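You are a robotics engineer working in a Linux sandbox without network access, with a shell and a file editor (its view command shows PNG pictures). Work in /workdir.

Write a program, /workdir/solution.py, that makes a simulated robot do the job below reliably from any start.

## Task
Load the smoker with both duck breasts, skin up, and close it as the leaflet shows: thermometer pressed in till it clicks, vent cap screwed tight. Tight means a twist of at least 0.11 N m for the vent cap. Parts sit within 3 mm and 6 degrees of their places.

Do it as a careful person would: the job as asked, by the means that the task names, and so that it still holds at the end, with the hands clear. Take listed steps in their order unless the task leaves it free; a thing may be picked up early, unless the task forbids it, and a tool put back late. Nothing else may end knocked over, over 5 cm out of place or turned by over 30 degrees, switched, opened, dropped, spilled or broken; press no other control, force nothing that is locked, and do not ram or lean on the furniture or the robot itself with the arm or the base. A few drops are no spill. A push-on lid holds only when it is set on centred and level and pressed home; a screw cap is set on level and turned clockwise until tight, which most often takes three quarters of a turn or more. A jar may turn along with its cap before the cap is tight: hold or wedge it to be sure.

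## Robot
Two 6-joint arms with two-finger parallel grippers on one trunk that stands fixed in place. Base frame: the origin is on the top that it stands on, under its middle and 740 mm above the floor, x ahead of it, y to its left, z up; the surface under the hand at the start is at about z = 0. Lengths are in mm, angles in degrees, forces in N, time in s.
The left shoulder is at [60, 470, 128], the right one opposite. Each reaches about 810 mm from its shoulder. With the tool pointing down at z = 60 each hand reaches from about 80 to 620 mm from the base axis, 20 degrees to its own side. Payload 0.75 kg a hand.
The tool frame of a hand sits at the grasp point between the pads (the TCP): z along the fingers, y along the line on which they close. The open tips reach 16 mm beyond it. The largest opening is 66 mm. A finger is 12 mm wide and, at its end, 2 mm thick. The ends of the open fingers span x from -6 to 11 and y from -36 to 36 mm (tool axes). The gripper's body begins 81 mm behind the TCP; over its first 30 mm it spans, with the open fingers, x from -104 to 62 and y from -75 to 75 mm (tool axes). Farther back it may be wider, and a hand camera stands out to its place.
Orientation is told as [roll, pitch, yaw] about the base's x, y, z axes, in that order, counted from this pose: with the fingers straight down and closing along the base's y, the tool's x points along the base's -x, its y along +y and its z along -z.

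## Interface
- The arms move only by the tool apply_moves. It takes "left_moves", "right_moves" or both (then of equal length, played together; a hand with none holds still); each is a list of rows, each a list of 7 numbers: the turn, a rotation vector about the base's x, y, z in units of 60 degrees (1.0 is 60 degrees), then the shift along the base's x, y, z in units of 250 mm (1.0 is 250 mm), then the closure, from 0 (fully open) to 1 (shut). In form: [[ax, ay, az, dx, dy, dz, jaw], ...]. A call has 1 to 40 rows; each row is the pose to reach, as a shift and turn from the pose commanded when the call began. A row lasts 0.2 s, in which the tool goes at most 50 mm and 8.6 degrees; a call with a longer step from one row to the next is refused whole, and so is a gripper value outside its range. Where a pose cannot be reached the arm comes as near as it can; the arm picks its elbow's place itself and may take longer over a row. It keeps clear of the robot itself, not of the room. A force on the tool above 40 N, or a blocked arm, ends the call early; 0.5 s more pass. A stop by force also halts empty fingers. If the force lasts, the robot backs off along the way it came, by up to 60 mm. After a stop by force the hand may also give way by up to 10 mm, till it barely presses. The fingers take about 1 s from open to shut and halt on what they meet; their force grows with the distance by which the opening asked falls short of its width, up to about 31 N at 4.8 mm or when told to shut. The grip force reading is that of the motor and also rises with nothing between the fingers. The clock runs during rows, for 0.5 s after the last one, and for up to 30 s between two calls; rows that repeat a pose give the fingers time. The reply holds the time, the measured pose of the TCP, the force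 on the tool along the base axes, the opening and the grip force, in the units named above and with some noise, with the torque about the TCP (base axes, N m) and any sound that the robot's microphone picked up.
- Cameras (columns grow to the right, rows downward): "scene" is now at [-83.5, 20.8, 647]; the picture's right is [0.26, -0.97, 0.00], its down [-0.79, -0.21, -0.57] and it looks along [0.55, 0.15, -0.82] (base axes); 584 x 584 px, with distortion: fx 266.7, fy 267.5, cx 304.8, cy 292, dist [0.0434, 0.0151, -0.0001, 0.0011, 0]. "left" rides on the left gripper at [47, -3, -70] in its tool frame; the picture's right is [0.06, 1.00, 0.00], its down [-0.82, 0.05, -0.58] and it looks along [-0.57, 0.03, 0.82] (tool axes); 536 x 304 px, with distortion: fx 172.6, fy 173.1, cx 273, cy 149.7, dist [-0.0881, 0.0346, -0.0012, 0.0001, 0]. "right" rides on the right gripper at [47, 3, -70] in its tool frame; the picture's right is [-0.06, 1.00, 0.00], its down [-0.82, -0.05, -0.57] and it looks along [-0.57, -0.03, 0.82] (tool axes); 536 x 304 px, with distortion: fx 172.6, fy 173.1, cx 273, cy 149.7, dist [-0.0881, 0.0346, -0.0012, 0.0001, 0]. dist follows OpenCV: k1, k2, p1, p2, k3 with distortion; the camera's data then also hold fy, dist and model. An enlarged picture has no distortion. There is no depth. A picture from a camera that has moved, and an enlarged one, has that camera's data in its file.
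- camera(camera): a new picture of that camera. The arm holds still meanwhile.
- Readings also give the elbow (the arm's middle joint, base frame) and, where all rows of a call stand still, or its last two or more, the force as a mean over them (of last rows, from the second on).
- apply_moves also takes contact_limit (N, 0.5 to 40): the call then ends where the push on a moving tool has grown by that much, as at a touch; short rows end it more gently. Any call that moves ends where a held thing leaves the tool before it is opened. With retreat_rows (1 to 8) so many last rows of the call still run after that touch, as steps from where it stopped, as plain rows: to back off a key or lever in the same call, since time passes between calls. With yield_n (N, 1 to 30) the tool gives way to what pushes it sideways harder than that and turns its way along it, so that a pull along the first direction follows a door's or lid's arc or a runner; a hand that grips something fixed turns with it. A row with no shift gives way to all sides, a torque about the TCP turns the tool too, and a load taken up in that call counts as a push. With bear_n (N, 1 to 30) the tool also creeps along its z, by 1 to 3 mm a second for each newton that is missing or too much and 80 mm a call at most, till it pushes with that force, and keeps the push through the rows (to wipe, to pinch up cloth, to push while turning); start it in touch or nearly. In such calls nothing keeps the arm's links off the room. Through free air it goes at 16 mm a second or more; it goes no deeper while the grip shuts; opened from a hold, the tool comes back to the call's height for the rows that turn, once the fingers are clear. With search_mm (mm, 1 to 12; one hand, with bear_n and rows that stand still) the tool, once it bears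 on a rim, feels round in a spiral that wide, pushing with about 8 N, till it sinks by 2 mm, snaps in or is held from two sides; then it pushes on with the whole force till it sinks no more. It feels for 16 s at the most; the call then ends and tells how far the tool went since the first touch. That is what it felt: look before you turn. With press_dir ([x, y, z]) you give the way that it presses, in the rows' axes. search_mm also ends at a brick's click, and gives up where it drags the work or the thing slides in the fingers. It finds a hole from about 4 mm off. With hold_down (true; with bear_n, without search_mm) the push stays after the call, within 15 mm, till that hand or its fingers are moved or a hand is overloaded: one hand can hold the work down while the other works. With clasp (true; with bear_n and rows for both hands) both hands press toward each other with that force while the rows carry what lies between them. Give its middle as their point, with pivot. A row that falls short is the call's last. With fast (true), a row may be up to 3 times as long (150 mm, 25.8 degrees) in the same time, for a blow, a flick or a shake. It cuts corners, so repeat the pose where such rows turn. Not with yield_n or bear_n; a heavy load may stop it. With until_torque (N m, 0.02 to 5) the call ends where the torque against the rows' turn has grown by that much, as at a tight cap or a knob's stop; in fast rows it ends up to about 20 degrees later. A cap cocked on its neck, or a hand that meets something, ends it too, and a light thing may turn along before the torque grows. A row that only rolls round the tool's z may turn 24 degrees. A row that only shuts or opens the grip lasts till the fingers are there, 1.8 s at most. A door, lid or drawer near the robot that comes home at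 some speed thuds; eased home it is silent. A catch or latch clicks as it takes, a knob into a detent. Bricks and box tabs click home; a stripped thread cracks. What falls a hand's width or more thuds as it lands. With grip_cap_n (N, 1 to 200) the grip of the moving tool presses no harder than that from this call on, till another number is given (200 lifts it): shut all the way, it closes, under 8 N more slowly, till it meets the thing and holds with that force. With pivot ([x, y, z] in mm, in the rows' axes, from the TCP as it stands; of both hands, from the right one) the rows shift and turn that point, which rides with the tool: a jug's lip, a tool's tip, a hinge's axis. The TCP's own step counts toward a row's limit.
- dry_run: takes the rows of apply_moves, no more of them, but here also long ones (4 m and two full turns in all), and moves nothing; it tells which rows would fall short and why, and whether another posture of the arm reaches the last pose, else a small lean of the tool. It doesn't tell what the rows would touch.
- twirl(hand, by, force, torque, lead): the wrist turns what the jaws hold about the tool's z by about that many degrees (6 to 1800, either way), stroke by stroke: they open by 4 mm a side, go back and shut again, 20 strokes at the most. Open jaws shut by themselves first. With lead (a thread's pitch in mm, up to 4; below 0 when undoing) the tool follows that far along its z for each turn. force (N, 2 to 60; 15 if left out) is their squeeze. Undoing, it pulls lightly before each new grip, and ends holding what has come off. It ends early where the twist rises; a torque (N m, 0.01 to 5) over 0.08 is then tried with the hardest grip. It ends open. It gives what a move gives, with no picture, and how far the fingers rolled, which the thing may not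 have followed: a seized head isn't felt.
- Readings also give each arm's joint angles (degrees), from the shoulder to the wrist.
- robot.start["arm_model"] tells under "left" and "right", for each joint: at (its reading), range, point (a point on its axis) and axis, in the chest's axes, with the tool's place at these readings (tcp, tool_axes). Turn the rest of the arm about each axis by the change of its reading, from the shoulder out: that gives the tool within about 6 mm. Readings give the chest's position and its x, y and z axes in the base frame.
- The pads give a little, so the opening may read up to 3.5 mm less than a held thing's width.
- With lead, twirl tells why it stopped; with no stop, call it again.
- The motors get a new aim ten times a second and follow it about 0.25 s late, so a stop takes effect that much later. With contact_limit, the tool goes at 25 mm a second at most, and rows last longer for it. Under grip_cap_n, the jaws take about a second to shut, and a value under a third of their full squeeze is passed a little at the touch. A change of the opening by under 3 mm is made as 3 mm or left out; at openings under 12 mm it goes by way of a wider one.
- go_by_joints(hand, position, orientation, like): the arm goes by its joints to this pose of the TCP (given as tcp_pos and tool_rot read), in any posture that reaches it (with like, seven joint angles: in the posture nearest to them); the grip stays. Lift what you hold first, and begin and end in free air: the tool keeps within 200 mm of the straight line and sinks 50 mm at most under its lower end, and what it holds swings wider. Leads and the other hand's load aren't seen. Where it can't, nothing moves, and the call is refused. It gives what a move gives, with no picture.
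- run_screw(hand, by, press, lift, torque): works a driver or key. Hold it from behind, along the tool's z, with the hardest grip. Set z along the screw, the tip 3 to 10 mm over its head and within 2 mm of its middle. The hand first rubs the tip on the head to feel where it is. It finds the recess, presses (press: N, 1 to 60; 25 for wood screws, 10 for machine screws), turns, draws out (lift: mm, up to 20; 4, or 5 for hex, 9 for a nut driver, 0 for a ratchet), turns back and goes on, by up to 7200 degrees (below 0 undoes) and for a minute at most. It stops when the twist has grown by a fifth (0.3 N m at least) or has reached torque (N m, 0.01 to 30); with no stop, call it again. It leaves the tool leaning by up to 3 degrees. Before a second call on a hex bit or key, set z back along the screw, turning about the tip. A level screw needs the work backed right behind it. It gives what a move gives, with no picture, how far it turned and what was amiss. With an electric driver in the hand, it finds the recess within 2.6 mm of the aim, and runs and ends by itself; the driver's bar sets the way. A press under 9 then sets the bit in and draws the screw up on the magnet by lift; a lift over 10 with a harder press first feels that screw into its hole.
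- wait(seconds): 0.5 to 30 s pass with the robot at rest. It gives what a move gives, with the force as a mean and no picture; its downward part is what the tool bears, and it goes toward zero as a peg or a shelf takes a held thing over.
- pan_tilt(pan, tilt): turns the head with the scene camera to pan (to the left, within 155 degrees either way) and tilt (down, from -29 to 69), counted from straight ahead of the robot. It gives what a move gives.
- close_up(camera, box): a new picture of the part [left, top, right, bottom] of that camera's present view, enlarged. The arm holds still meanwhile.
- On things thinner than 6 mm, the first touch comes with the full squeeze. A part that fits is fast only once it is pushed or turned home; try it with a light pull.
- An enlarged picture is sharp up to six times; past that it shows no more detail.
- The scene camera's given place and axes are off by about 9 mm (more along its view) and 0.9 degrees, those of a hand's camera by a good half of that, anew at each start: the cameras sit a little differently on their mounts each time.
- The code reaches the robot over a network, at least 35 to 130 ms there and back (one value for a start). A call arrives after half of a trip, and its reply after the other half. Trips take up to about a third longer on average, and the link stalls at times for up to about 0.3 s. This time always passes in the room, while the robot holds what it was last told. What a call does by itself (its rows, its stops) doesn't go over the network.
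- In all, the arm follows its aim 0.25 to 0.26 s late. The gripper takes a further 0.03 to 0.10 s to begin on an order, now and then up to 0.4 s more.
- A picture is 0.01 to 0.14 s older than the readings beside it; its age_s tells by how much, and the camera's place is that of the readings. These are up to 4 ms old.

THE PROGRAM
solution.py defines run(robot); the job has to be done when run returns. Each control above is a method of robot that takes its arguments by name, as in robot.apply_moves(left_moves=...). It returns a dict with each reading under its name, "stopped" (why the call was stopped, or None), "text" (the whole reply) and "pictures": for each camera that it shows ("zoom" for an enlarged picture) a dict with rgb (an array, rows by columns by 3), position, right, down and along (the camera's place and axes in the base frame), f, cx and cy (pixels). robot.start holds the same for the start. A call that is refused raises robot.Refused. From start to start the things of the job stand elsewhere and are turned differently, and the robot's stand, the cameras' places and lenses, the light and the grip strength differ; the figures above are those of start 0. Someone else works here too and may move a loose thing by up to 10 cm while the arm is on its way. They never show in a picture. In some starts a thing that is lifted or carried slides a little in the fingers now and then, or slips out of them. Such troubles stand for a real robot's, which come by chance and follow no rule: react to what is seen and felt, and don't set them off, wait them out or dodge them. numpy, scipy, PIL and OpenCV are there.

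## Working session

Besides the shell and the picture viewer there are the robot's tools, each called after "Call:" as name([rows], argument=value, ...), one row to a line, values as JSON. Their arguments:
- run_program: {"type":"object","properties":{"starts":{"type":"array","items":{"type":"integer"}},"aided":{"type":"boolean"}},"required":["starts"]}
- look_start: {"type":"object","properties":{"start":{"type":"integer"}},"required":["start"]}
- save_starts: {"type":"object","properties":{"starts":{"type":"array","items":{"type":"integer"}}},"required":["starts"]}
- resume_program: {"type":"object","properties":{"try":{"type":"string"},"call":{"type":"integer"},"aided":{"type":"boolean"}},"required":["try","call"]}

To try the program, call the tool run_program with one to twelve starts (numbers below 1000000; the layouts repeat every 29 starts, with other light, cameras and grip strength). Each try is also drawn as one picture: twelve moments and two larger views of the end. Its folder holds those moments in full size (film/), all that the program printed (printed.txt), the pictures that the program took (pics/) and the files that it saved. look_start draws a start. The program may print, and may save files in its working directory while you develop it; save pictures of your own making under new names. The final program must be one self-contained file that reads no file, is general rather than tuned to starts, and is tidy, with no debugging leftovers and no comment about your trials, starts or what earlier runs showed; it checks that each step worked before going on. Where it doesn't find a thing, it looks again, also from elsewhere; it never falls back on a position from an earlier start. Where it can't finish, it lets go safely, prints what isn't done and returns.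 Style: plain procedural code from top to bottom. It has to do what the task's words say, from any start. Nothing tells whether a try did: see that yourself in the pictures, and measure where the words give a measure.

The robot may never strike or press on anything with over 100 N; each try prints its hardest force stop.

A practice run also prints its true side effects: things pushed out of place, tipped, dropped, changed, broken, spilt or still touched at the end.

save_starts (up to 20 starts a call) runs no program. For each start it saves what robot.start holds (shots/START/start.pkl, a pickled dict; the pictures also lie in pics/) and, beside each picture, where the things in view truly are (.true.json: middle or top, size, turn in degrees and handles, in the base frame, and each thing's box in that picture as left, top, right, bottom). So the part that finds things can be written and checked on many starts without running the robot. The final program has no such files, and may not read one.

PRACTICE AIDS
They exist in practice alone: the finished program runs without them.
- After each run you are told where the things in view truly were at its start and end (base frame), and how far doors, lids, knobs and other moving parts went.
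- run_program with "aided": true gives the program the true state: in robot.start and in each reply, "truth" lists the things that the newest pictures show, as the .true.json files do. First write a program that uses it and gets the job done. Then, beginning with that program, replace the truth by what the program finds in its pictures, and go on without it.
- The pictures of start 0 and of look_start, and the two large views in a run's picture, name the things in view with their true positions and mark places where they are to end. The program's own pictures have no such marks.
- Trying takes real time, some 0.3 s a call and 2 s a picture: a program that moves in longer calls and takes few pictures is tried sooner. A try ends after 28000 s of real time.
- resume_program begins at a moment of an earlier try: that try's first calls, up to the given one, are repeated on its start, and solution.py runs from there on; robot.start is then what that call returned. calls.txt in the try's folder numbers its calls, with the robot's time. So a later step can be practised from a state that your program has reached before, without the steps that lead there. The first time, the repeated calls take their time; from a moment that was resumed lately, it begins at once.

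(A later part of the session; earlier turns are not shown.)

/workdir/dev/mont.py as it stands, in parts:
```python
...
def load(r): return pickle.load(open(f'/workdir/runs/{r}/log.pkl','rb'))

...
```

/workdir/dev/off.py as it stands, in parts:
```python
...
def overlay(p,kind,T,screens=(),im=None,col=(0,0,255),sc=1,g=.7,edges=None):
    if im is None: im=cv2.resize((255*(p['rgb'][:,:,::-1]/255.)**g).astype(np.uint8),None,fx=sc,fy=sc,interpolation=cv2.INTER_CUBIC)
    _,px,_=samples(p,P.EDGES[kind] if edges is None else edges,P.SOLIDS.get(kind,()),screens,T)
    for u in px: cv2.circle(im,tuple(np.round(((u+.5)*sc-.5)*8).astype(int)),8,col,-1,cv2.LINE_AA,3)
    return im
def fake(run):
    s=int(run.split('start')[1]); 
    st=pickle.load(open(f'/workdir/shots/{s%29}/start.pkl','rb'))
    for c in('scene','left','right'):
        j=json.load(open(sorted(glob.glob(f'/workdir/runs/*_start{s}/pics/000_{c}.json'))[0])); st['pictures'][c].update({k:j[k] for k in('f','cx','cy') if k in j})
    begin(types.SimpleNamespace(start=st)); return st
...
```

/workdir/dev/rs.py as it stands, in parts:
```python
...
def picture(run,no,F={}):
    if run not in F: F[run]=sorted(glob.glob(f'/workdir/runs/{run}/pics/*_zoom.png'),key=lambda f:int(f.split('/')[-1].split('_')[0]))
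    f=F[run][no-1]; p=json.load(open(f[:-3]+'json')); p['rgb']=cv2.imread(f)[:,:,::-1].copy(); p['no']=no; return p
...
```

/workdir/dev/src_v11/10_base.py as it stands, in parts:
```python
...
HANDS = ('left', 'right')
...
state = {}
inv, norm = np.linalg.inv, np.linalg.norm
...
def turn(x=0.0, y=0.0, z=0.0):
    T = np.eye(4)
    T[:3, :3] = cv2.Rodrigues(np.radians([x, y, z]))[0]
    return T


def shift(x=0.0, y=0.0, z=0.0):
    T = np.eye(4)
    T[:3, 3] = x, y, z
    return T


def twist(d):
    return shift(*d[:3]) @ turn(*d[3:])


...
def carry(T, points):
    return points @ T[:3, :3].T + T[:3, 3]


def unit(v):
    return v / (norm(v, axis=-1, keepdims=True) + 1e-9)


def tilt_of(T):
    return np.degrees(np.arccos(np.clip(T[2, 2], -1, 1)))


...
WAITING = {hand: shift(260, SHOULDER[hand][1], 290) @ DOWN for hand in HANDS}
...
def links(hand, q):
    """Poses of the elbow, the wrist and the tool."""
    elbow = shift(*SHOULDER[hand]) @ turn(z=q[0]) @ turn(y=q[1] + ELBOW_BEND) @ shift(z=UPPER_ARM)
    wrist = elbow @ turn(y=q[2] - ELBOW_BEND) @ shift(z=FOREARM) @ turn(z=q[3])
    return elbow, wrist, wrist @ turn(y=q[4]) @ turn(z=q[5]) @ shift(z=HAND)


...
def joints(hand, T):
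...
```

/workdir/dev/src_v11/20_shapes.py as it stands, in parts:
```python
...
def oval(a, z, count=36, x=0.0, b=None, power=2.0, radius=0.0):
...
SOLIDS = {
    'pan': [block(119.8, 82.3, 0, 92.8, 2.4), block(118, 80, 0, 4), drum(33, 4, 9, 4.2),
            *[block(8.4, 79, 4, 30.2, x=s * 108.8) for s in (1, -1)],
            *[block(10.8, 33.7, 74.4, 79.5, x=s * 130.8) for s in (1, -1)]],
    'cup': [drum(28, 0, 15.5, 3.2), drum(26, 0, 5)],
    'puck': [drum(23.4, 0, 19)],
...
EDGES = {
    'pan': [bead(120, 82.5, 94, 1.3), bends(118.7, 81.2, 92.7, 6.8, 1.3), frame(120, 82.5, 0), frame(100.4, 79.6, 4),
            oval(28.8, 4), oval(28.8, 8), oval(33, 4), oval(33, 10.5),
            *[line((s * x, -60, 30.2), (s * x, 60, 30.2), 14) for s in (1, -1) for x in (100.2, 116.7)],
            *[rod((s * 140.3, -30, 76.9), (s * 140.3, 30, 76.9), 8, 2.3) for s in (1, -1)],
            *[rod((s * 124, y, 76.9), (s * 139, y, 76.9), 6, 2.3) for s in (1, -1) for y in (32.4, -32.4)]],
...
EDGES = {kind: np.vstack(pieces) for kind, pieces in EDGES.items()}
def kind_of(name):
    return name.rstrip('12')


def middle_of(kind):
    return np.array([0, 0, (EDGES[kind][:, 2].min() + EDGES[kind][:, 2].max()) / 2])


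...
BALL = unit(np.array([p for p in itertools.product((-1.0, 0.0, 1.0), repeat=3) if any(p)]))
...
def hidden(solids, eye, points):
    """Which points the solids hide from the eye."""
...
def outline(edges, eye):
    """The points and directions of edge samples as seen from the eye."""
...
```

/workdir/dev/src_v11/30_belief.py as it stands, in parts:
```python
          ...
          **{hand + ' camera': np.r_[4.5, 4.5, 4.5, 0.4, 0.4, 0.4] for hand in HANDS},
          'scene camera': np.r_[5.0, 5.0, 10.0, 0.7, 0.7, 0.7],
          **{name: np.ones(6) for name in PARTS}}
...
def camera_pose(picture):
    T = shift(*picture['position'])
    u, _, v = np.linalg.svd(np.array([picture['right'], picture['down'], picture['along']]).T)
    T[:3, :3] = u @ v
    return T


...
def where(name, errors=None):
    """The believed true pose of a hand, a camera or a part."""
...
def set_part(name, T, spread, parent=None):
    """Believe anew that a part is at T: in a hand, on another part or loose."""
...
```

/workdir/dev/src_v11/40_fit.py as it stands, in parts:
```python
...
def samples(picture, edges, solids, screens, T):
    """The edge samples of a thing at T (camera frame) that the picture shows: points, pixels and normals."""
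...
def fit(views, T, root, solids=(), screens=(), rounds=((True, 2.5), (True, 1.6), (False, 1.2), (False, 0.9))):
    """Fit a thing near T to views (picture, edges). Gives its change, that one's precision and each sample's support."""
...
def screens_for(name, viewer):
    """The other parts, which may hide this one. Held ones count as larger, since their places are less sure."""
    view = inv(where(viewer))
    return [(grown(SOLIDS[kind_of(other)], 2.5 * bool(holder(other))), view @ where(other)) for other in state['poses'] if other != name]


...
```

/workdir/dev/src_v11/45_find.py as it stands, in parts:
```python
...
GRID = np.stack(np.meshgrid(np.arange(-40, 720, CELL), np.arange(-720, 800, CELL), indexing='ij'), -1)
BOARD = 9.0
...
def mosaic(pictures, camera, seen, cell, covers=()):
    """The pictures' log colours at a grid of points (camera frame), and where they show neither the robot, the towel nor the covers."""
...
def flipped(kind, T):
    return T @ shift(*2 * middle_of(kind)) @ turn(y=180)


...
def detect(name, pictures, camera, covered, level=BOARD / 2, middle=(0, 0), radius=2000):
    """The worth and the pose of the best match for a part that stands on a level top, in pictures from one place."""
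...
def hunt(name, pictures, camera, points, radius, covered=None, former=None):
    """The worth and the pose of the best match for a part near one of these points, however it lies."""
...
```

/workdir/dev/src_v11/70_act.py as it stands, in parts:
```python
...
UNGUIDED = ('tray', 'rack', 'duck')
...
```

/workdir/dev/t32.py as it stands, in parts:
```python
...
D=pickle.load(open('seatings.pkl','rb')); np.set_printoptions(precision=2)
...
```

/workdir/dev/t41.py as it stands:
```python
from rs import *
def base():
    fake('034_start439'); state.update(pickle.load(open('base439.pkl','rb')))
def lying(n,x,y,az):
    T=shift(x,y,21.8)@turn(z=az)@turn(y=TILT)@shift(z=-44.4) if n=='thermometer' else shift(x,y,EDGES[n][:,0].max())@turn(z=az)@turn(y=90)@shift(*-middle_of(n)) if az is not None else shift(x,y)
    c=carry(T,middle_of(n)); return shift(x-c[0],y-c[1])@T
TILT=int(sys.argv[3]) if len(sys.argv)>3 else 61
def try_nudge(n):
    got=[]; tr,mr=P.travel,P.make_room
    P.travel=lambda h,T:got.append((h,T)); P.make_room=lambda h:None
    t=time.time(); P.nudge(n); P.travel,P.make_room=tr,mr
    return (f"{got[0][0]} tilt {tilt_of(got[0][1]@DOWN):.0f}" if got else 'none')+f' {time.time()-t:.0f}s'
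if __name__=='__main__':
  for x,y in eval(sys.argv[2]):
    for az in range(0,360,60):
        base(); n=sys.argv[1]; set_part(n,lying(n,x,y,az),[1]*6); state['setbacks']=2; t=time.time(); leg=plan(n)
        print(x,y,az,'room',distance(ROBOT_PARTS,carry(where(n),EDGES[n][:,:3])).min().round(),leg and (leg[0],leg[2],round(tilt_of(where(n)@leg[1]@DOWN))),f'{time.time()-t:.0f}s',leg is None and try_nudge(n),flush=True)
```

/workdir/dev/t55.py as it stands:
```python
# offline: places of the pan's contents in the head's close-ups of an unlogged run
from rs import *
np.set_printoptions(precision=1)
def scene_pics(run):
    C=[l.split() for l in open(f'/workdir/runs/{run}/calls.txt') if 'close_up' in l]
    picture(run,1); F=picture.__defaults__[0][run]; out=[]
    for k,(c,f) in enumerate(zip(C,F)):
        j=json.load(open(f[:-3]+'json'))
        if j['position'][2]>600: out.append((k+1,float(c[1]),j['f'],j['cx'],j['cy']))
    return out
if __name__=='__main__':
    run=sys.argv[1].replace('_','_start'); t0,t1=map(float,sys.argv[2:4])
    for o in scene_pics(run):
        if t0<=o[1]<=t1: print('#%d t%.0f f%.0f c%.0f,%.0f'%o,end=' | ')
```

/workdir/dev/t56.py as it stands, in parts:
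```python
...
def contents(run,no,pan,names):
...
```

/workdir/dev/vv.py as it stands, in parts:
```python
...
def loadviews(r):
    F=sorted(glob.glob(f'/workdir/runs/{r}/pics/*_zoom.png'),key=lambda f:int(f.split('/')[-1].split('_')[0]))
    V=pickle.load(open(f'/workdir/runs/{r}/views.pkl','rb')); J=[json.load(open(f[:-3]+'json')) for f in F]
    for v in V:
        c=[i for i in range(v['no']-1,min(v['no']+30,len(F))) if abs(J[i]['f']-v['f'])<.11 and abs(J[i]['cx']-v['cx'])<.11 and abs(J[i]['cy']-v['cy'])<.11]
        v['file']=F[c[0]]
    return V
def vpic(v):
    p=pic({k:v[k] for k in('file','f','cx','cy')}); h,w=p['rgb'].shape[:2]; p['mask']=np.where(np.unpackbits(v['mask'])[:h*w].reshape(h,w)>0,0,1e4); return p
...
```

View /workdir/view/a.png

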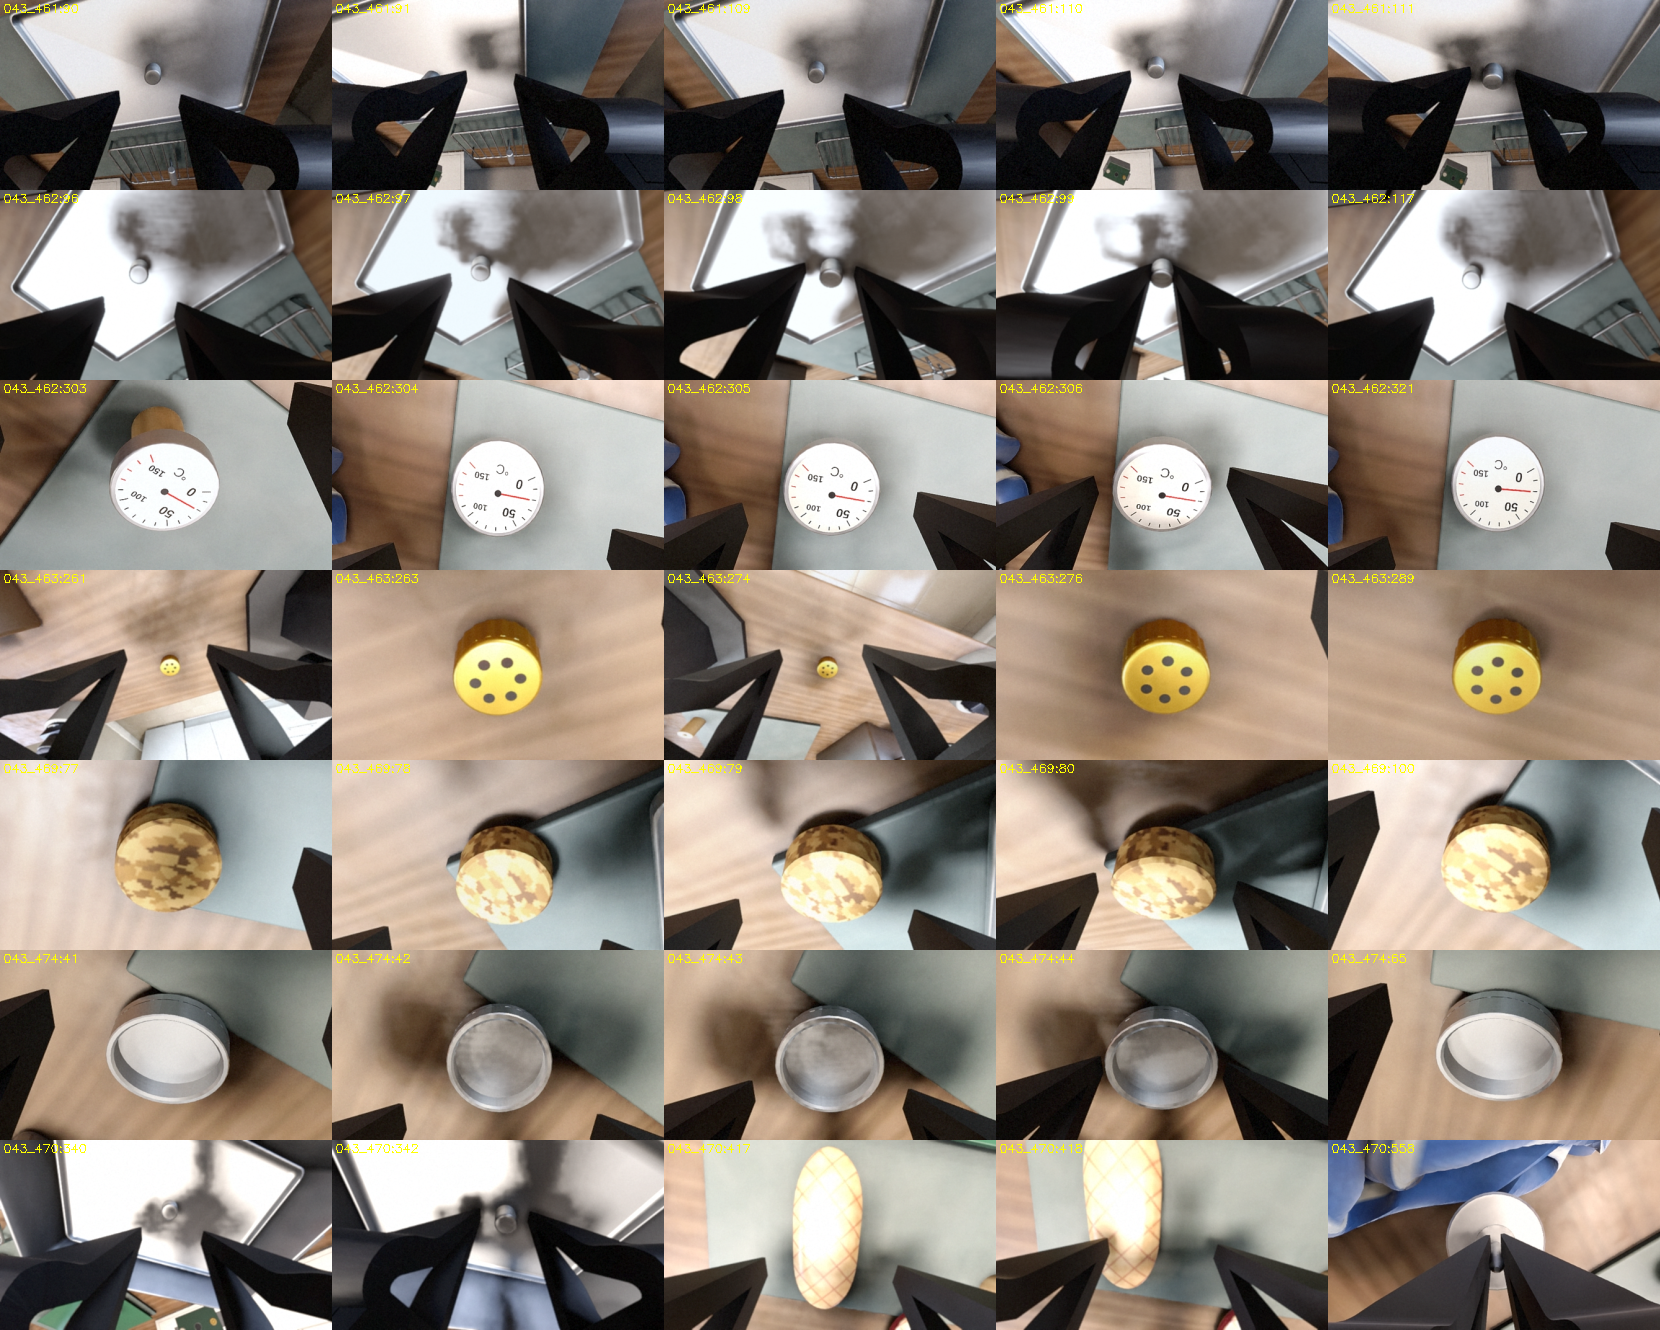

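```bash
cd /workdir/dev; python - <<'E'
for s,no in ((461,111),(462,99),(462,306),(463,263),(463,276),(469,80),(474,44),(470,342),(470,130),(470,165),(474,68)):
    C=[l.split() for l in open(f'/workdir/runs/043_start{s}/calls.txt')]; idx=[i for i,c in enumerate(C) if c[3]=='close_up']
    a,b=idx[no-1],idx[no]
    print(s,no,'c%s'%C[a][0],' '.join(f"{c[3][0]}{float(c[1])-float(p[1]):.1f}" for p,c in zip(C[a:b],C[a+1:b+1])))
E
python - <<'E'
import json
tr=json.load(open(f'/workdir/shots/{463%29}/pics/000_scene.true.json')); tr=tr if isinstance(tr,list) else tr.get('things',tr)
print([(x['name'],x['centre']) for x in tr if 'cap' in x['name'] or 'pan' in x['name']])
E
cat vv.py; cat t52.py; cat build.sh; ls src
```

```text
461 111 c174 a1.5 a2.2 a1.4 a1.7 a2.8 g0.8 c0.1
462 99 c174 a2.5 a1.3 a1.6 a2.8 g0.9 c0.0
462 306 c561 a2.0 a2.3 a1.8 a1.8 a2.0 g0.9 c0.1
463 263 c504 a8.4 a0.8 g0.9 c0.1
463 276 c522 a8.2 g0.9 c0.1
469 80 c141 a0.9 a0.8 a0.8 a0.8 a0.8 a1.7 a2.2 a1.4 a1.6 a3.9 g0.8 c0.1
474 44 c65 a0.9 a1.6 a2.2 a1.6 a1.8 a3.2 g0.8 c0.1
470 342 c595 a0.9 a0.8 a1.5 a3.0 a1.4 a1.8 a3.0 g0.9 c0.1
470 130 c205 a2.2 a1.7 a3.2 a3.5 c0.3
470 165 c276 a1.8 a1.2 a2.0 a6.7 g0.9 c0.1
474 68 c102 a1.7 a1.6 c0.1
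[('smoker pan', [313.0, -64.0, 47.0]), ('vent cap', [50.0, -245.0, 9.0])]
from off import *
def loadviews(r):
    F=sorted(glob.glob(f'/workdir/runs/{r}/pics/*_zoom.png'),key=lambda f:int(f.split('/')[-1].split('_')[0]))
    V=pickle.load(open(f'/workdir/runs/{r}/views.pkl','rb')); J=[json.load(open(f[:-3]+'json')) for f in F]
    for v in V:
        c=[i for i in range(v['no']-1,min(v['no']+30,len(F))) if abs(J[i]['f']-v['f'])<.11 and abs(J[i]['cx']-v['cx'])<.11 and abs(J[i]['cy']-v['cy'])<.11]
        v['file']=F[c[0]]
    return V
def vpic(v):
    p=pic({k:v[k] for k in('file','f','cx','cy')}); h,w=p['rgb'].shape[:2]; p['mask']=np.where(np.unpackbits(v['mask'])[:h*w].reshape(h,w)>0,0,1e4); return p
if __name__=='__main__':
    V=loadviews(sys.argv[1]); ims=[]
    for a in sys.argv[2].split(','):
        vs=[v for v in V if v['no']==int(a)]; p=vpic(vs[0]); im=None
        for v,c in zip(vs,[(0,0,255),(0,255,0)]): im=overlay(p,kind_of(v['name']),v['T'],v['sc'],im=im,col=c,sc=float(sys.argv[3]))
        ims.append(im[int(len(im)*.15):int(len(im)*.85)] if vs[0]['cam']=='scene' else im)
    mont(ims,1,'a')
from rs import *
from t41 import try_nudge
run='039_start1166'; restore(run,'hunt_thermometer_left_204'); n='thermometer'; state.update(touched=[],misses=0)
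set_part(n,shift(8,0,1)@where(n),[1]*6)
for sb in (1,2,5):
    state['setbacks']=sb; t=time.time(); leg=plan(n); print(sb,leg and (leg[0],leg[2],round(tilt_of(where(n)@leg[1]@DOWN))),leg is None and try_nudge(n),time.time()-t)
#!/bin/bash
cd /workdir/dev; cat src/*.py > prog.py
10_base.py
20_shapes.py
30_belief.py
40_fit.py
45_find.py
50_move.py
60_plan.py
65_search.py
70_act.py
80_close.py
90_run.py
```

```bash
cd /workdir/dev; cat t51.py; cat ed.py; cat > t60.py <<'E'
from rs import *
np.set_printoptions(precision=1)
def setup(run,no,hand):
    st=fake(run); state['reply']=dict(st); p=picture(run,no); p['cam']=hand
    state['mount'][hand]=inv(links(hand,state['q'][hand])[2])@camera_pose(st['pictures'][hand])
    state['q'][hand]=joints(hand,camera_pose(p)@inv(state['mount'][hand])); state['towel']=np.zeros(GRID.shape[:2])
    o=HANDS[hand=='left']; state['q'][o]=joints(o,WAITING[o]); return p
def aim(p,z):
    C=camera_pose(p); h,w=p['rgb'].shape[:2]; d=C[:3,:3]@np.r_[(w/2-p['cx'])/p['f'],(h/2-p['cy'])/p['f'],1]; return C[:3,3]+d*(z-C[2,3])/d[2]
if __name__=='__main__':
  ims=[]
  for no in (39,40,41,119,120,121,154,155,156):
    p=setup('043_start470',no,'left'); pt=aim(p,10)
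    a=detect('cup',[p],'left',[],BOARD/2,pt,70); b=hunt('cup',[p],'left',[pt],30)
    print(no,'detect %.2f'%a[0],a[1] is not None and (a[1][:3,3],round(tilt_of(a[1]))),'hunt %.2f'%b[0],b[1][:3,3],round(tilt_of(b[1])))
    V=inv(where('left camera')); im=overlay(p,'cup',V@b[1]); ims.append(overlay(p,'cup',V@a[1],im=im,col=(0,255,0)) if a[1] is not None else im)
  cv2.imwrite('/workdir/view/a.png',np.vstack([np.hstack(ims[i:i+3]) for i in range(0,len(ims),3)]))
E
python t60.py
```

```text
from rs import *
run='039_start1166'
for tag in ('hunt_thermometer_left_204','hunt_thermometer_left_230'):
    n,nos,cam,points,radius,former=restore(run,tag); pics=[picture(run,k) for k in nos]
    print(centre(n),points,radius)
    w,T=best_pose(n,pics,cam,[(0,where(n))],slack(n)); view=inv(where(cam+' camera')); print(w,T[:3,3] if T is not None else None)
    sc=screens_for(n,cam+' camera')
    ch,_,s=fit([(pics[0],EDGES[n])],view@where(n),np.diag(slack(n)),SOLIDS[n],sc,((True,2.2),(True,1.5),(False,1.0))); print(ch,s.mean(),len(s),'doubt',P.doubt(n,cam,where(n)),'tint',tint('steel',MARKS[n][1],pics,sc,view@where(n)))
    im=overlay(pics[0],n,view@where(n)@twist(slack(n)*ch),sc,sc=2); cv2.imwrite(f'/workdir/view/{tag[-3:]}.png',im)
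cv2.imwrite('/workdir/view/a.png',np.hstack([cv2.imread(f'/workdir/view/{t}.png')[100:450,350:800] for t in (204,230)]))
def sub(f,a,b,n=1):
    p='/workdir/dev/src/'+f; s=open(p).read()
    assert s.count(a)>=1 and (n==0 or s.count(a)==n),(f,a[:60],s.count(a)); open(p,'w').write(s.replace(a,b))
def func(f,name,new):
    import re
    p='/workdir/dev/src/'+f; s=open(p).read(); m=re.search(r'^def %s\(.*?(?=^\S|\Z)'%name,s,re.S|re.M); assert m,name
    open(p,'w').write(s[:m.start()]+(new.strip('\n')+'\n\n\n' if new else '')+s[m.end():])Traceback (most recent call last):
  File "/workdir/dev/t60.py", line 14, in <module>
    a=detect('cup',[p],'left',[],BOARD/2,pt,70); b=hunt('cup',[p],'left',[pt],30)
                                                   ~~~~^^^^^^^^^^^^^^^^^^^^^^^^^^
  File "/workdir/dev/prog.py", line 948, in hunt
    for score, T in silhouettes(kind, pictures, camera, point, radius, covers, former)]
                    ~~~~~~~~~~~^^^^^^^^^^^^^^^^^^^^^^^^^^^^^^^^^^^^^^^^^^^^^^^^^^^^^^^
  File "/workdir/dev/prog.py", line 927, in silhouettes
    for way, level in itertools.product(tumbles(kind), (0, 32, 64, 96) if off_pan(point) < radius else (0, 32)):
                                                                          ~~~~~~~^^^^^^^
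  File "/workdir/dev/prog.py", line 1252, in off_pan
    return distance([block(120, 82.5, -1e4, 1e4)], carry(inv(where('pan')), np.atleast_2d(points))).min()
                                                             ~~~~~^^^^^^^
  File "/workdir/dev/prog.py", line 339, in where
    own = state['poses'][name] @ twist(e)
          ~~~~~~~~~~~~~~^^^^^^
KeyError: 'pan'
```

View /workdir/view/a.png

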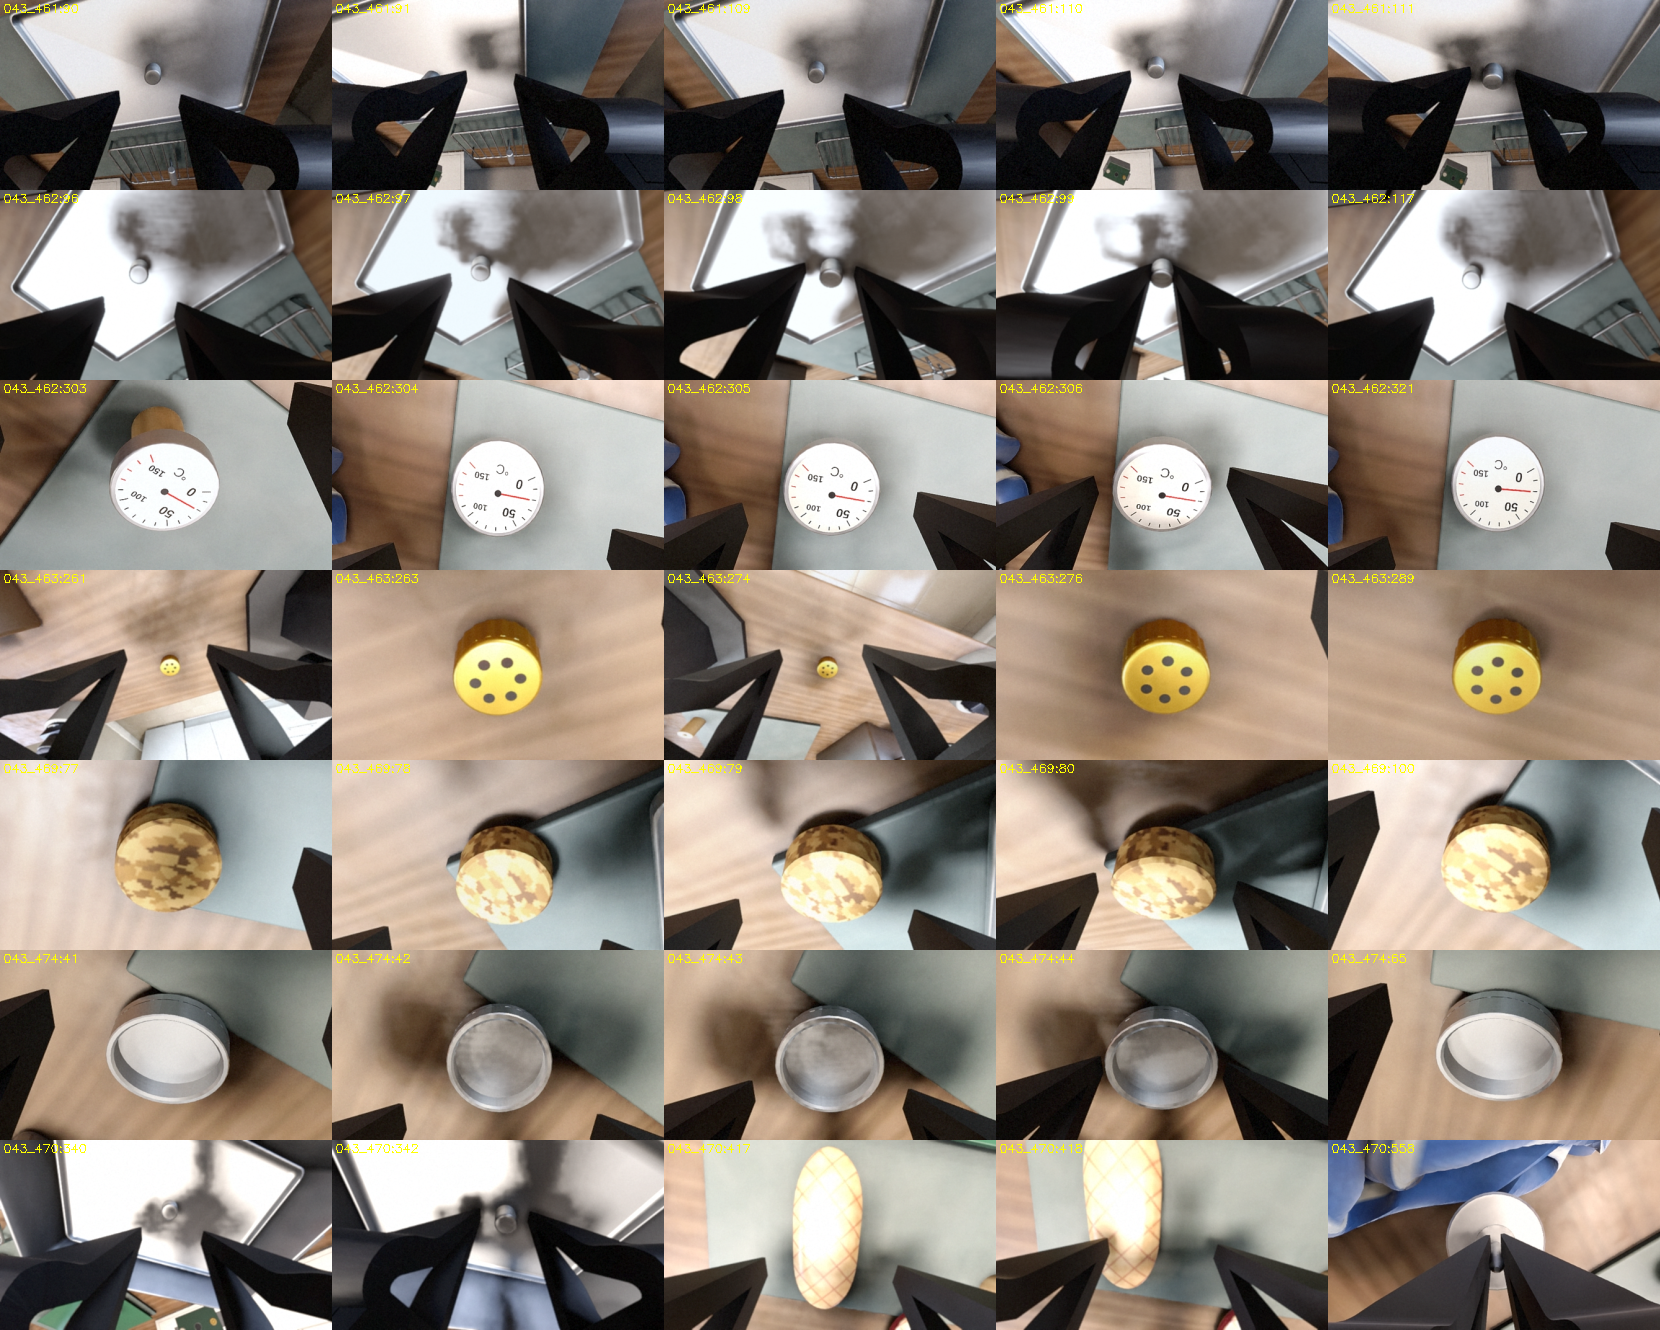

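```bash
cd /workdir/dev; sed -i "s/state\['q'\]\[o\]=joints(o,WAITING\[o\]); return p/state['q'][o]=joints(o,WAITING[o]); set_part('pan',shift(900,0),[1]*6); return p/" t60.py; python t60.py
```

```text
39 detect 0.42 (array([213.2, 416.7,   5.9]), 5) hunt 0.45 [213.4 419.6  20.7] 169
40 detect 0.55 (array([214.1, 417.7,  10.2]), 1) hunt 0.62 [214.5 417.6  26. ] 179
41 detect 0.59 (array([214.3, 417.5,  10.5]), 1) hunt 0.63 [214.5 417.6  26.1] 179
119 detect 0.58 (array([170.8, 300.1,   4.8]), 2) hunt 0.63 [171.1 300.5  20.8] 176
120 detect 0.68 (array([170.2, 299.1,   3.7]), 2) hunt 0.66 [170.3 299.5  19.1] 178
121 detect 0.72 (array([170.3, 299.1,   3.6]), 1) hunt 0.72 [170.3 299.1   3.5] 1
154 detect 0.33 (array([153.4,  38.7,   5.4]), 16) hunt 0.48 [152.2  41.5  11.9] 173
155 detect 0.35 (array([152. ,  41.6,  -2.6]), 0) hunt 0.57 [152.2  41.   11.7] 179
156 detect 0.33 (array([152.1,  41.4,  -3. ]), 2) hunt 0.59 [152.3  41.4  12.5] 179
```

```bash
cd /workdir/dev; cat > t61.py <<'E'
from vv import *
np.set_printoptions(precision=2)
state['random']=np.random.default_rng(0); R={0:[],1:[]}
for d in sorted(sum((glob.glob(f'/workdir/runs/{p}_start*') for p in ('027','030','038','039')),[])):
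    if not os.path.exists(d+'/views.pkl') or not os.path.exists(d+'/pics'): continue
    r=d.split('/')[-1]
    try: V=loadviews(r)
    except Exception as e: continue
    for v in V:
        if v['name']!='cup' or v['cam']=='scene' or not v['ok'] or v['held'] or v['T'][2,3]>190: continue
        T=v['T']; sight=unit(inv(T)[:3,3]-middle_of('cup'))
        if abs(sight[2])<.5: continue
        up=sight[2]>0; A=flipped('cup',T) if up else T
        s=fit([(vpic(v),oval(24.5,0.8))],A,np.diag([0.4,0.4,0.4,0.5,0.5,0.1]),(),v['sc'],((False,1.0),))[2]
        if len(s)>15: R[int(up)].append((s.mean(),r,v['no']))
for k,v in R.items():
    v=sorted(v); print(k,len(v),np.percentile([x[0] for x in v],[0,2,5,10,25,50,75,100]) if v else ''); print([(round(a,2),b,c) for a,b,c in (v[:10] if k else v[-14:])])
E
python t61.py; cat > t62.py <<'E'
from t60 import *
np.set_printoptions(precision=2)
for no in (39,40,41,119,120,121,154,155,156):
    p=setup('043_start470',no,'left'); pt=aim(p,10); w,T=hunt('cup',[p],'left',[pt],30); T=T if T[2,2]<0 else flipped('cup',T)
    s=fit([(p,oval(24.5,0.8))],inv(where('left camera'))@T,np.diag([0.4,0.4,0.4,0.5,0.5,0.1]),(),(),((False,1.0),))[2]; print(no,len(s),round(s.mean(),2))
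E
python t62.py
```

```text
0 14 [0.03 0.03 0.03 0.03 0.04 0.05 0.09 0.19]
[(np.float64(0.03), '027_start300', 67), (np.float64(0.03), '027_start300', 93), (np.float64(0.03), '027_start300', 70), (np.float64(0.04), '027_start300', 95), (np.float64(0.04), '027_start300', 68), (np.float64(0.05), '027_start300', 69), (np.float64(0.05), '027_start300', 96), (np.float64(0.05), '027_start300', 94), (np.float64(0.06), '039_start1175', 172), (np.float64(0.07), '039_start1175', 107), (np.float64(0.1), '039_start1175', 173), (np.float64(0.14), '039_start1175', 109), (np.float64(0.14), '039_start1175', 108), (np.float64(0.19), '039_start1175', 174)]
1 175 [0.46 0.56 0.58 0.61 0.69 0.79 0.87 0.95]
[(np.float64(0.46), '039_start1175', 205), (np.float64(0.49), '038_start438', 64), (np.float64(0.53), '039_start1170', 95), (np.float64(0.55), '038_start1014', 84), (np.float64(0.57), '038_start1011', 54), (np.float64(0.57), '030_start385', 56), (np.float64(0.57), '039_start1170', 94), (np.float64(0.57), '039_start1170', 43), (np.float64(0.58), '038_start439', 61), (np.float64(0.58), '039_start1170', 68)]
39 36 0.45
40 36 0.39
41 36 0.48
119 36 0.36
120 36 0.53
121 36 0.75
154 36 0.04
155 36 0.02
156 36 0.02
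```

```bash
cd /workdir/dev; cat > t63.py <<'E'
from t32 import *
R=pickle.load(open('fresh.pkl','rb')); K=np.array([kind_of(e['name']) for e in D]); print(R.shape,len(D))
for k in UNGUIDED:
    I=np.where(K==k)[0]; print(k,len(I))
    for j,n,cam in((0,'believed','scene'),(2,'head','scene'),(3,'hand','hand')):
        out=[]
        for i in I:
            e=D[i]; eye=inv(e[cam][0]['T'])[:2,3]-e['seat']; u=unit(-eye); err=R[i,j]-R[i,4]; out.append([err@u,np.cross(np.r_[u,0],np.r_[err,0])[2],*err,abs(u[0])])
        out=np.array(out); m=out[:,4]>.7
        print(f'  {n:9s} along/across/x/y mean',out[:,:4].mean(0),'sd',out[:,:4].std(0),'| lengthwise',m.sum(),out[m,:4].mean(0),'crosswise',out[~m,:4].mean(0))
    t=R[I,4]-R[I,5]; print('  true',t.mean(0),t.std(0))
E
python t63.py
```

```text
(196, 6, 2) 196
tray 54
  believed  along/across/x/y mean [ 0.01 -0.04 -0.05 -0.05] sd [0.73 0.61 0.69 0.66] | lengthwise 38 [ 0.03 -0.11 -0.09 -0.01] crosswise [-0.05  0.12  0.04 -0.15]
  head      along/across/x/y mean [-0.05 -0.04 -0.16  0.03] sd [0.75 0.69 0.67 0.75] | lengthwise 38 [-0.16 -0.06 -0.26 -0.  ] crosswise [ 0.22 -0.    0.09  0.1 ]
  hand      along/across/x/y mean [ 0.42 -0.44 -0.26 -0.41] sd [0.99 0.91 0.96 1.01] | lengthwise 12 [ 0.24 -0.37  0.27 -0.3 ] crosswise [ 0.47 -0.46 -0.41 -0.44]
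  true [ 0.67 -0.31] [1.09 1.14]
rack 47
  believed  along/across/x/y mean [ 0.75  0.02  0.58 -0.01] sd [0.63 0.57 0.7  0.68] | lengthwise 33 [ 0.96  0.02  0.87 -0.05] crosswise [ 0.25  0.03 -0.11  0.07]
  head      along/across/x/y mean [ 0.25 -0.07  0.21 -0.09] sd [0.58 0.61 0.49 0.69] | lengthwise 33 [ 0.39 -0.06  0.28 -0.08] crosswise [-0.07 -0.12  0.05 -0.11]
  hand      along/across/x/y mean [ 0.15  0.02  0.04 -0.08] sd [0.82 0.64 0.67 0.81] | lengthwise 1 [0.08 0.51 0.23 0.46] crosswise [ 0.16  0.    0.04 -0.09]
  true [ 0.08 -0.02] [0.96 0.72]
duck 95
  believed  along/across/x/y mean [ 0.32 -0.06  0.17 -0.07] sd [0.74 0.67 0.66 0.8 ] | lengthwise 67 [ 0.35 -0.11  0.23 -0.11] crosswise [0.27 0.07 0.03 0.01]
  head      along/across/x/y mean [ 0.32 -0.06  0.14 -0.05] sd [0.73 0.68 0.66 0.81] | lengthwise 67 [ 0.31 -0.07  0.17 -0.08] crosswise [ 0.35 -0.02  0.06  0.01]
  hand      along/across/x/y mean [ 0.16 -0.07 -0.12 -0.21] sd [0.9  0.73 0.73 0.89] | lengthwise 5 [ 0.35 -0.13 -0.04 -0.16] crosswise [ 0.15 -0.07 -0.12 -0.22]
  true [0.27 0.01] [1.16 1.29]
```

```bash
cd /workdir/dev; python - <<'E'
from t56 import *
ims=[]
for no,n in ((231,['tray']),(268,['tray']),(270,['tray']),(298,['tray','rack']),(351,['tray']),(376,['tray'])):
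    contents('043_start470',no,shift(337,217)@turn(z=34),n); im=picture('043_start470',no)['rgb'][90:350,200:400,::-1]; ims.append(cv2.resize(im,None,fx=1.5,fy=1.5,interpolation=cv2.INTER_CUBIC))
cv2.imwrite('/workdir/view/a.png',np.hstack(ims))
E
```

```text
#231 pan q0.69 [329.4 211.9] 34.4 | tray [-3.6  0.3] -0.0 q0.61
#268 pan q0.69 [328.7 211.5] 34.4 | tray [ 0.7 -0.3] 0.1 q0.59
#270 pan q0.69 [328.8 211.6] 34.4 | tray [ 0.7 -0.3] 0.1 q0.59
#298 pan q0.68 [328.9 211.8] 34.4 | tray [ 3.  -0.3] 0.2 q0.69 | rack [-1.2 -0. ] -0.0 q0.66
#351 pan q0.70 [329.3 211.8] 34.4 | tray [ 3.3 -0.3] -0.0 q0.64
#376 pan q0.69 [329.3 211.8] 34.4 | tray [-2.4  0.4] -0.0 q0.60
```

View /workdir/view/a.png

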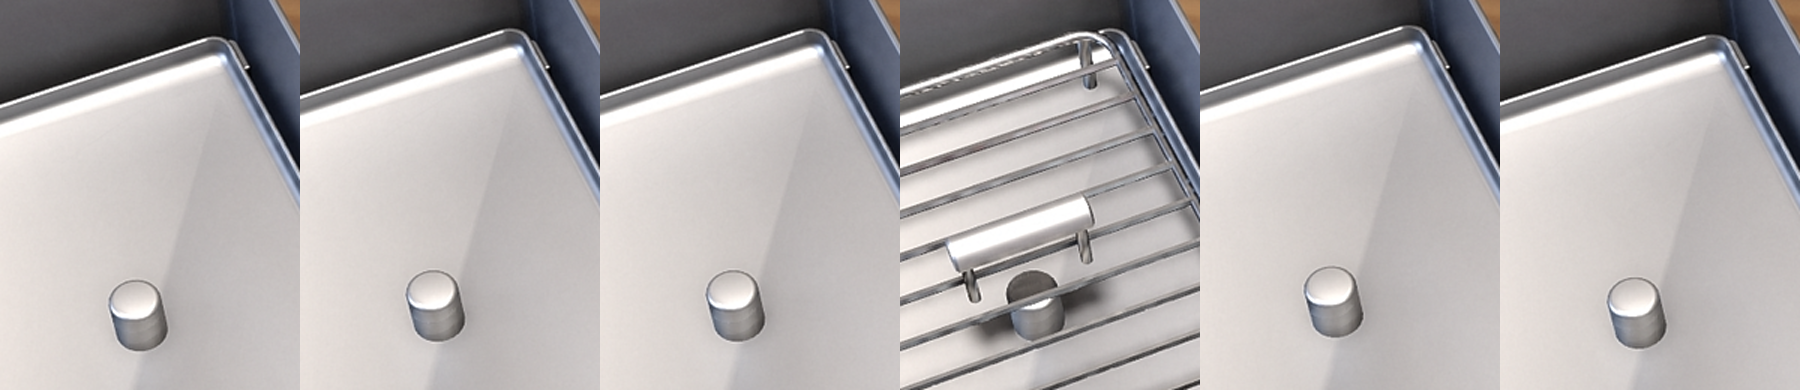

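```bash
cd /workdir/dev; cat > t64.py <<'E'
from t56 import *
from t55 import scene_pics
np.set_printoptions(precision=2)
def slide(name,before,picture,spacing=1.0,r=1.5):
    kind,T=kind_of(name),inv(where('scene camera'))@where(name)
    points=samples(picture,EDGES[kind],SOLIDS[kind],screens_for(name,'scene camera'),T)[0]
    steps=np.array(list(itertools.product(range(-5,6),range(-5,6),[0])))*spacing
    def patches(pictures,steps):
        cloud=(points[:,None]+r*BALL).reshape(-1,1,3)+steps
        light=mosaic(pictures,'scene',carry(T,cloud),1)[0].mean(2).T.reshape(len(steps),len(points),-1)
        light=light-light.mean(2,keepdims=True)
        return light/np.hypot(norm(light,axis=2,keepdims=True),0.1)
    score=(patches(before,np.zeros((1,3)))*patches([picture],steps)).sum(2).mean(1)
    far=norm(steps-steps[score.argmax()],axis=1)>1.5
    return steps[score.argmax()][:2],round(score.max(),2),round(score[far].max(),2),round(score[60],2)
def prep(run,no,pan,names):
    st=fake(run); state['reply']=dict(st); p=picture(run,no); state['head']=camera_pose(p)
    for h in HANDS: state['q'][h]=joints(h,WAITING[h])
    T=inv(camera_pose(p))@pan
    for sp in ([10,10,8,1,1,4],[3,3,3,.5,.5,1]):
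        c,_,s=fit([(p,EDGES['pan'])],T,np.diag(sp),SOLIDS['pan']); T=T@twist(sp*c)
    set_part('pan',camera_pose(p)@T,[1]*6)
    for n,(x,z) in {'tray':(0,30.4),'rack':(0,34.4),'duck1':(-50,62),'duck2':(50,62)}.items():
        if n in names: set_part(n,where('pan')@shift(x,0,z),[1]*6,'pan')
    return p
if __name__=='__main__':
    run='043_start470'; pan=shift(337,217)@turn(z=34)
    for b,no,names,n in ((271,298,'tray rack','tray'),(234,298,'tray rack','tray'),(379,402,'tray rack','tray'),(343,402,'tray rack','tray'),(271,402,'tray rack','tray'),(408,448,'tray rack duck1','rack'),(301,448,'tray rack duck1','rack'),(471,503,'tray rack duck1 duck2','rack'),(471,503,'tray rack duck1 duck2','duck1'),(471,503,'tray rack duck1 duck2','tray')):
        p=prep(run,no,pan,names.split()); t=time.time(); print(b,no,n,*slide(n,[picture(run,b+k) for k in range(8)],p),round(time.time()-t,2))
E
python t64.py; python t55.py 043_461 330 625 | tr '|' '\n' | awk '{k=substr($3,2)+0; c=(k<900)?"survey":(k<1620?"pan":"x"); if(c!=l&&c!="x")printf "%s %s %s; ",$1,$2,c; l=c}'
```

```text
271 298 tray [1. 0.] 0.56 0.49 0.52 0.46
234 298 tray [-5. -1.] 0.49 0.47 0.36 0.39
379 402 tray [-2.  0.] 0.59 0.54 0.44 0.4
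343 402 tray [-5.  0.] 0.61 0.57 0.53 0.43
271 402 tray [-5.  0.] 0.55 0.52 0.43 0.31
408 448 rack [-1.  0.] 0.61 0.38 0.58 0.31
301 448 rack [-2.  0.] 0.54 0.48 0.28 0.27
471 503 rack [0. 0.] 0.66 0.42 0.66 0.35
471 503 duck1 [0. 0.] 0.81 0.65 0.81 0.29
471 503 tray [0. 0.] 0.81 0.64 0.81 0.36
#166 t332 pan; #177 t351 survey; #191 t369 pan; #209 t403 survey; #217 t404 pan; #223 t407 pan; #232 t425 pan; #250 t460 survey; #258 t461 pan; #264 t464 pan; #281 t515 survey; #296 t534 pan; #313 t563 survey; #327 t586 pan; #343 t614 survey; #351 t614 pan; #357 t618 pan; #363 t619 survey;   survey; 
```

```bash
cd /workdir/dev; cat > t65.py <<'E'
from t64 import *
def slide2(name,before,after,r=1.5,sharp=0.05):
    kind,T=kind_of(name),inv(where('scene camera'))@where(name)
    points=outline(EDGES[kind],inv(T)[:3,3])[0]
    steps=np.array(list(itertools.product(range(-5,6),range(-5,6),[0])))*1.0
    def patches(pictures,steps):
        cloud=(points[:,None]+r*BALL).reshape(-1,1,3)+steps
        light=mosaic(pictures,'scene',carry(T,cloud),1)[0].mean(2).T.reshape(len(steps),len(points),-1)
        return light-light.mean(2,keepdims=True)
    ok=~hidden(SOLIDS[kind],inv(T)[:3,3],points)
    for so,o in screens_for(name,'scene camera'): ok&=~hidden(so,inv(o)[:3,3],carry(inv(o)@T,points))
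    points=points[ok]
    a,b=patches(before,np.zeros((1,3))),patches(after,steps)
    score=np.exp(-(((a-b)**2).sum(2)+0.004)/((a**2).sum(2)+1e-6)/sharp).mean(1)
    far=norm(steps-steps[score.argmax()],axis=1)>1.5
    return steps[score.argmax()][:2],'best %.3f far %.3f zero %.3f'%(score.max(),score[far].max(),score[60])
if __name__=='__main__':
  for run,pan,cases in (('043_start470',shift(337,217)@turn(z=34),((271,298,301,'tray rack','tray'),(234,298,301,'tray rack','tray'),(379,402,408,'tray rack','tray'),(343,402,408,'tray rack','tray'),(271,402,408,'tray rack','tray'),(408,448,451,'tray rack duck1','rack'),(301,448,451,'tray rack duck1','rack'),(471,503,512,'tray rack duck1 duck2','rack'),(471,503,512,'tray rack duck1 duck2','duck1'))),
    ('043_start461',shift(371,27)@turn(z=-7),((177,205,209,'tray rack duck1','rack'),(177,247,250,'tray rack duck1','rack'),(177,310,313,'tray rack','rack'),(313,340,343,'tray rack duck1','rack')))):
    for b,no,a,names,n in cases:
        p=prep(run,no,pan,names.split()); print(b,a,n,*[x for s in(.1,.25) for x in slide2(n,[picture(run,b+k) for k in range(8)],[picture(run,a+k) for k in range(8)],sharp=s)])
E
python t65.py;  python t56.py 043_461 371 27 -7 172:tr 206:trB 245:trB 248:trB 308:tr 340:trB
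```

```text
271 301 tray [3. 0.] best 0.321 far 0.319 zero 0.319 [0. 0.] best 0.431 far 0.412 zero 0.431
234 301 tray [ 5. -1.] best 0.184 far 0.157 zero 0.104 [ 5. -1.] best 0.291 far 0.265 zero 0.173
379 408 tray [0. 0.] best 0.354 far 0.346 zero 0.354 [0. 0.] best 0.444 far 0.443 zero 0.444
343 408 tray [0. 1.] best 0.248 far 0.223 zero 0.174 [0. 1.] best 0.370 far 0.360 zero 0.315
271 408 tray [2. 1.] best 0.288 far 0.269 zero 0.112 [2. 1.] best 0.405 far 0.386 zero 0.240
408 451 rack [0. 0.] best 0.392 far 0.120 zero 0.392 [0. 0.] best 0.543 far 0.216 zero 0.543
301 451 rack [-3.  1.] best 0.109 far 0.106 zero 0.052 [-1.  1.] best 0.232 far 0.185 zero 0.128
471 512 rack [0. 0.] best 0.465 far 0.205 zero 0.465 [0. 0.] best 0.550 far 0.289 zero 0.550
471 512 duck1 [0. 0.] best 0.668 far 0.219 zero 0.668 [0. 0.] best 0.772 far 0.378 zero 0.772
177 209 rack [0. 0.] best 0.046 far 0.016 zero 0.046 [0. 0.] best 0.084 far 0.034 zero 0.084
177 250 rack [0. 0.] best 0.365 far 0.218 zero 0.365 [0. 0.] best 0.557 far 0.363 zero 0.557
177 313 rack [1. 0.] best 0.533 far 0.389 zero 0.201 [1. 0.] best 0.689 far 0.491 zero 0.404
313 343 rack [0. 0.] best 0.527 far 0.286 zero 0.527 [0. 0.] best 0.642 far 0.386 zero 0.642
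#172 pan q0.68 [378.   26.1] -7.6 | tray [1.3 0.2] 0.2 q0.67 | rack [-0.9 -0.2] 0.0 q0.69
#206 pan q0.69 [378.   26.1] -7.6 | tray [1.6 0.2] 0.3 q0.69 | rack [-0.9 -0.2] 0.1 q0.71 | duckB [-0.8 -1.5] 1.4 q0.60
#245 pan q0.53 [367.8  31.7] -4.2 | tray [2.9 1. ] -0.1 q0.54 | rack [-0.5  0. ] -0.3 q0.63 | duckB [2.1 0.8] 0.3 q0.70
#248 pan q0.69 [378.   26.1] -7.6 | tray [1.6 0.2] 0.2 q0.69 | rack [-0.9 -0.2] 0.0 q0.71 | duckB [1.5 1.4] 0.9 q0.63
#308 pan q0.69 [378.   26.1] -7.6 | tray [0.  0.2] 0.2 q0.67 | rack [ 0.3 -0.2] 0.0 q0.64
#340 pan q0.70 [378.2  26.1] -7.6 | tray [-0.   0.2] 0.2 q0.67 | rack [ 0.4 -0.1] 0.0 q0.66 | duckB [ 0.1 -0.7] 1.1 q0.58Traceback (most recent call last):
  File "/workdir/dev/t56.py", line 21, in <module>
    cv2.imwrite('/workdir/view/a.png',np.vstack([np.hstack(ims[i:i+3]) for i in range(0,len(ims),3)][-2:]))
                                                 ~~~~~~~~~^^^^^^^^^^^^
    return _nx.concatenate(arrs, 1, dtype=dtype, casting=casting)
           ~~~~~~~~~~~~~~~^^^^^^^^^^^^^^^^^^^^^^^^^^^^^^^^^^^^^^^
ValueError: all the input array dimensions except for the concatenation axis must match exactly, but along dimension 0, the array at index 0 has size 584 and the array at index 2 has size 306
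```

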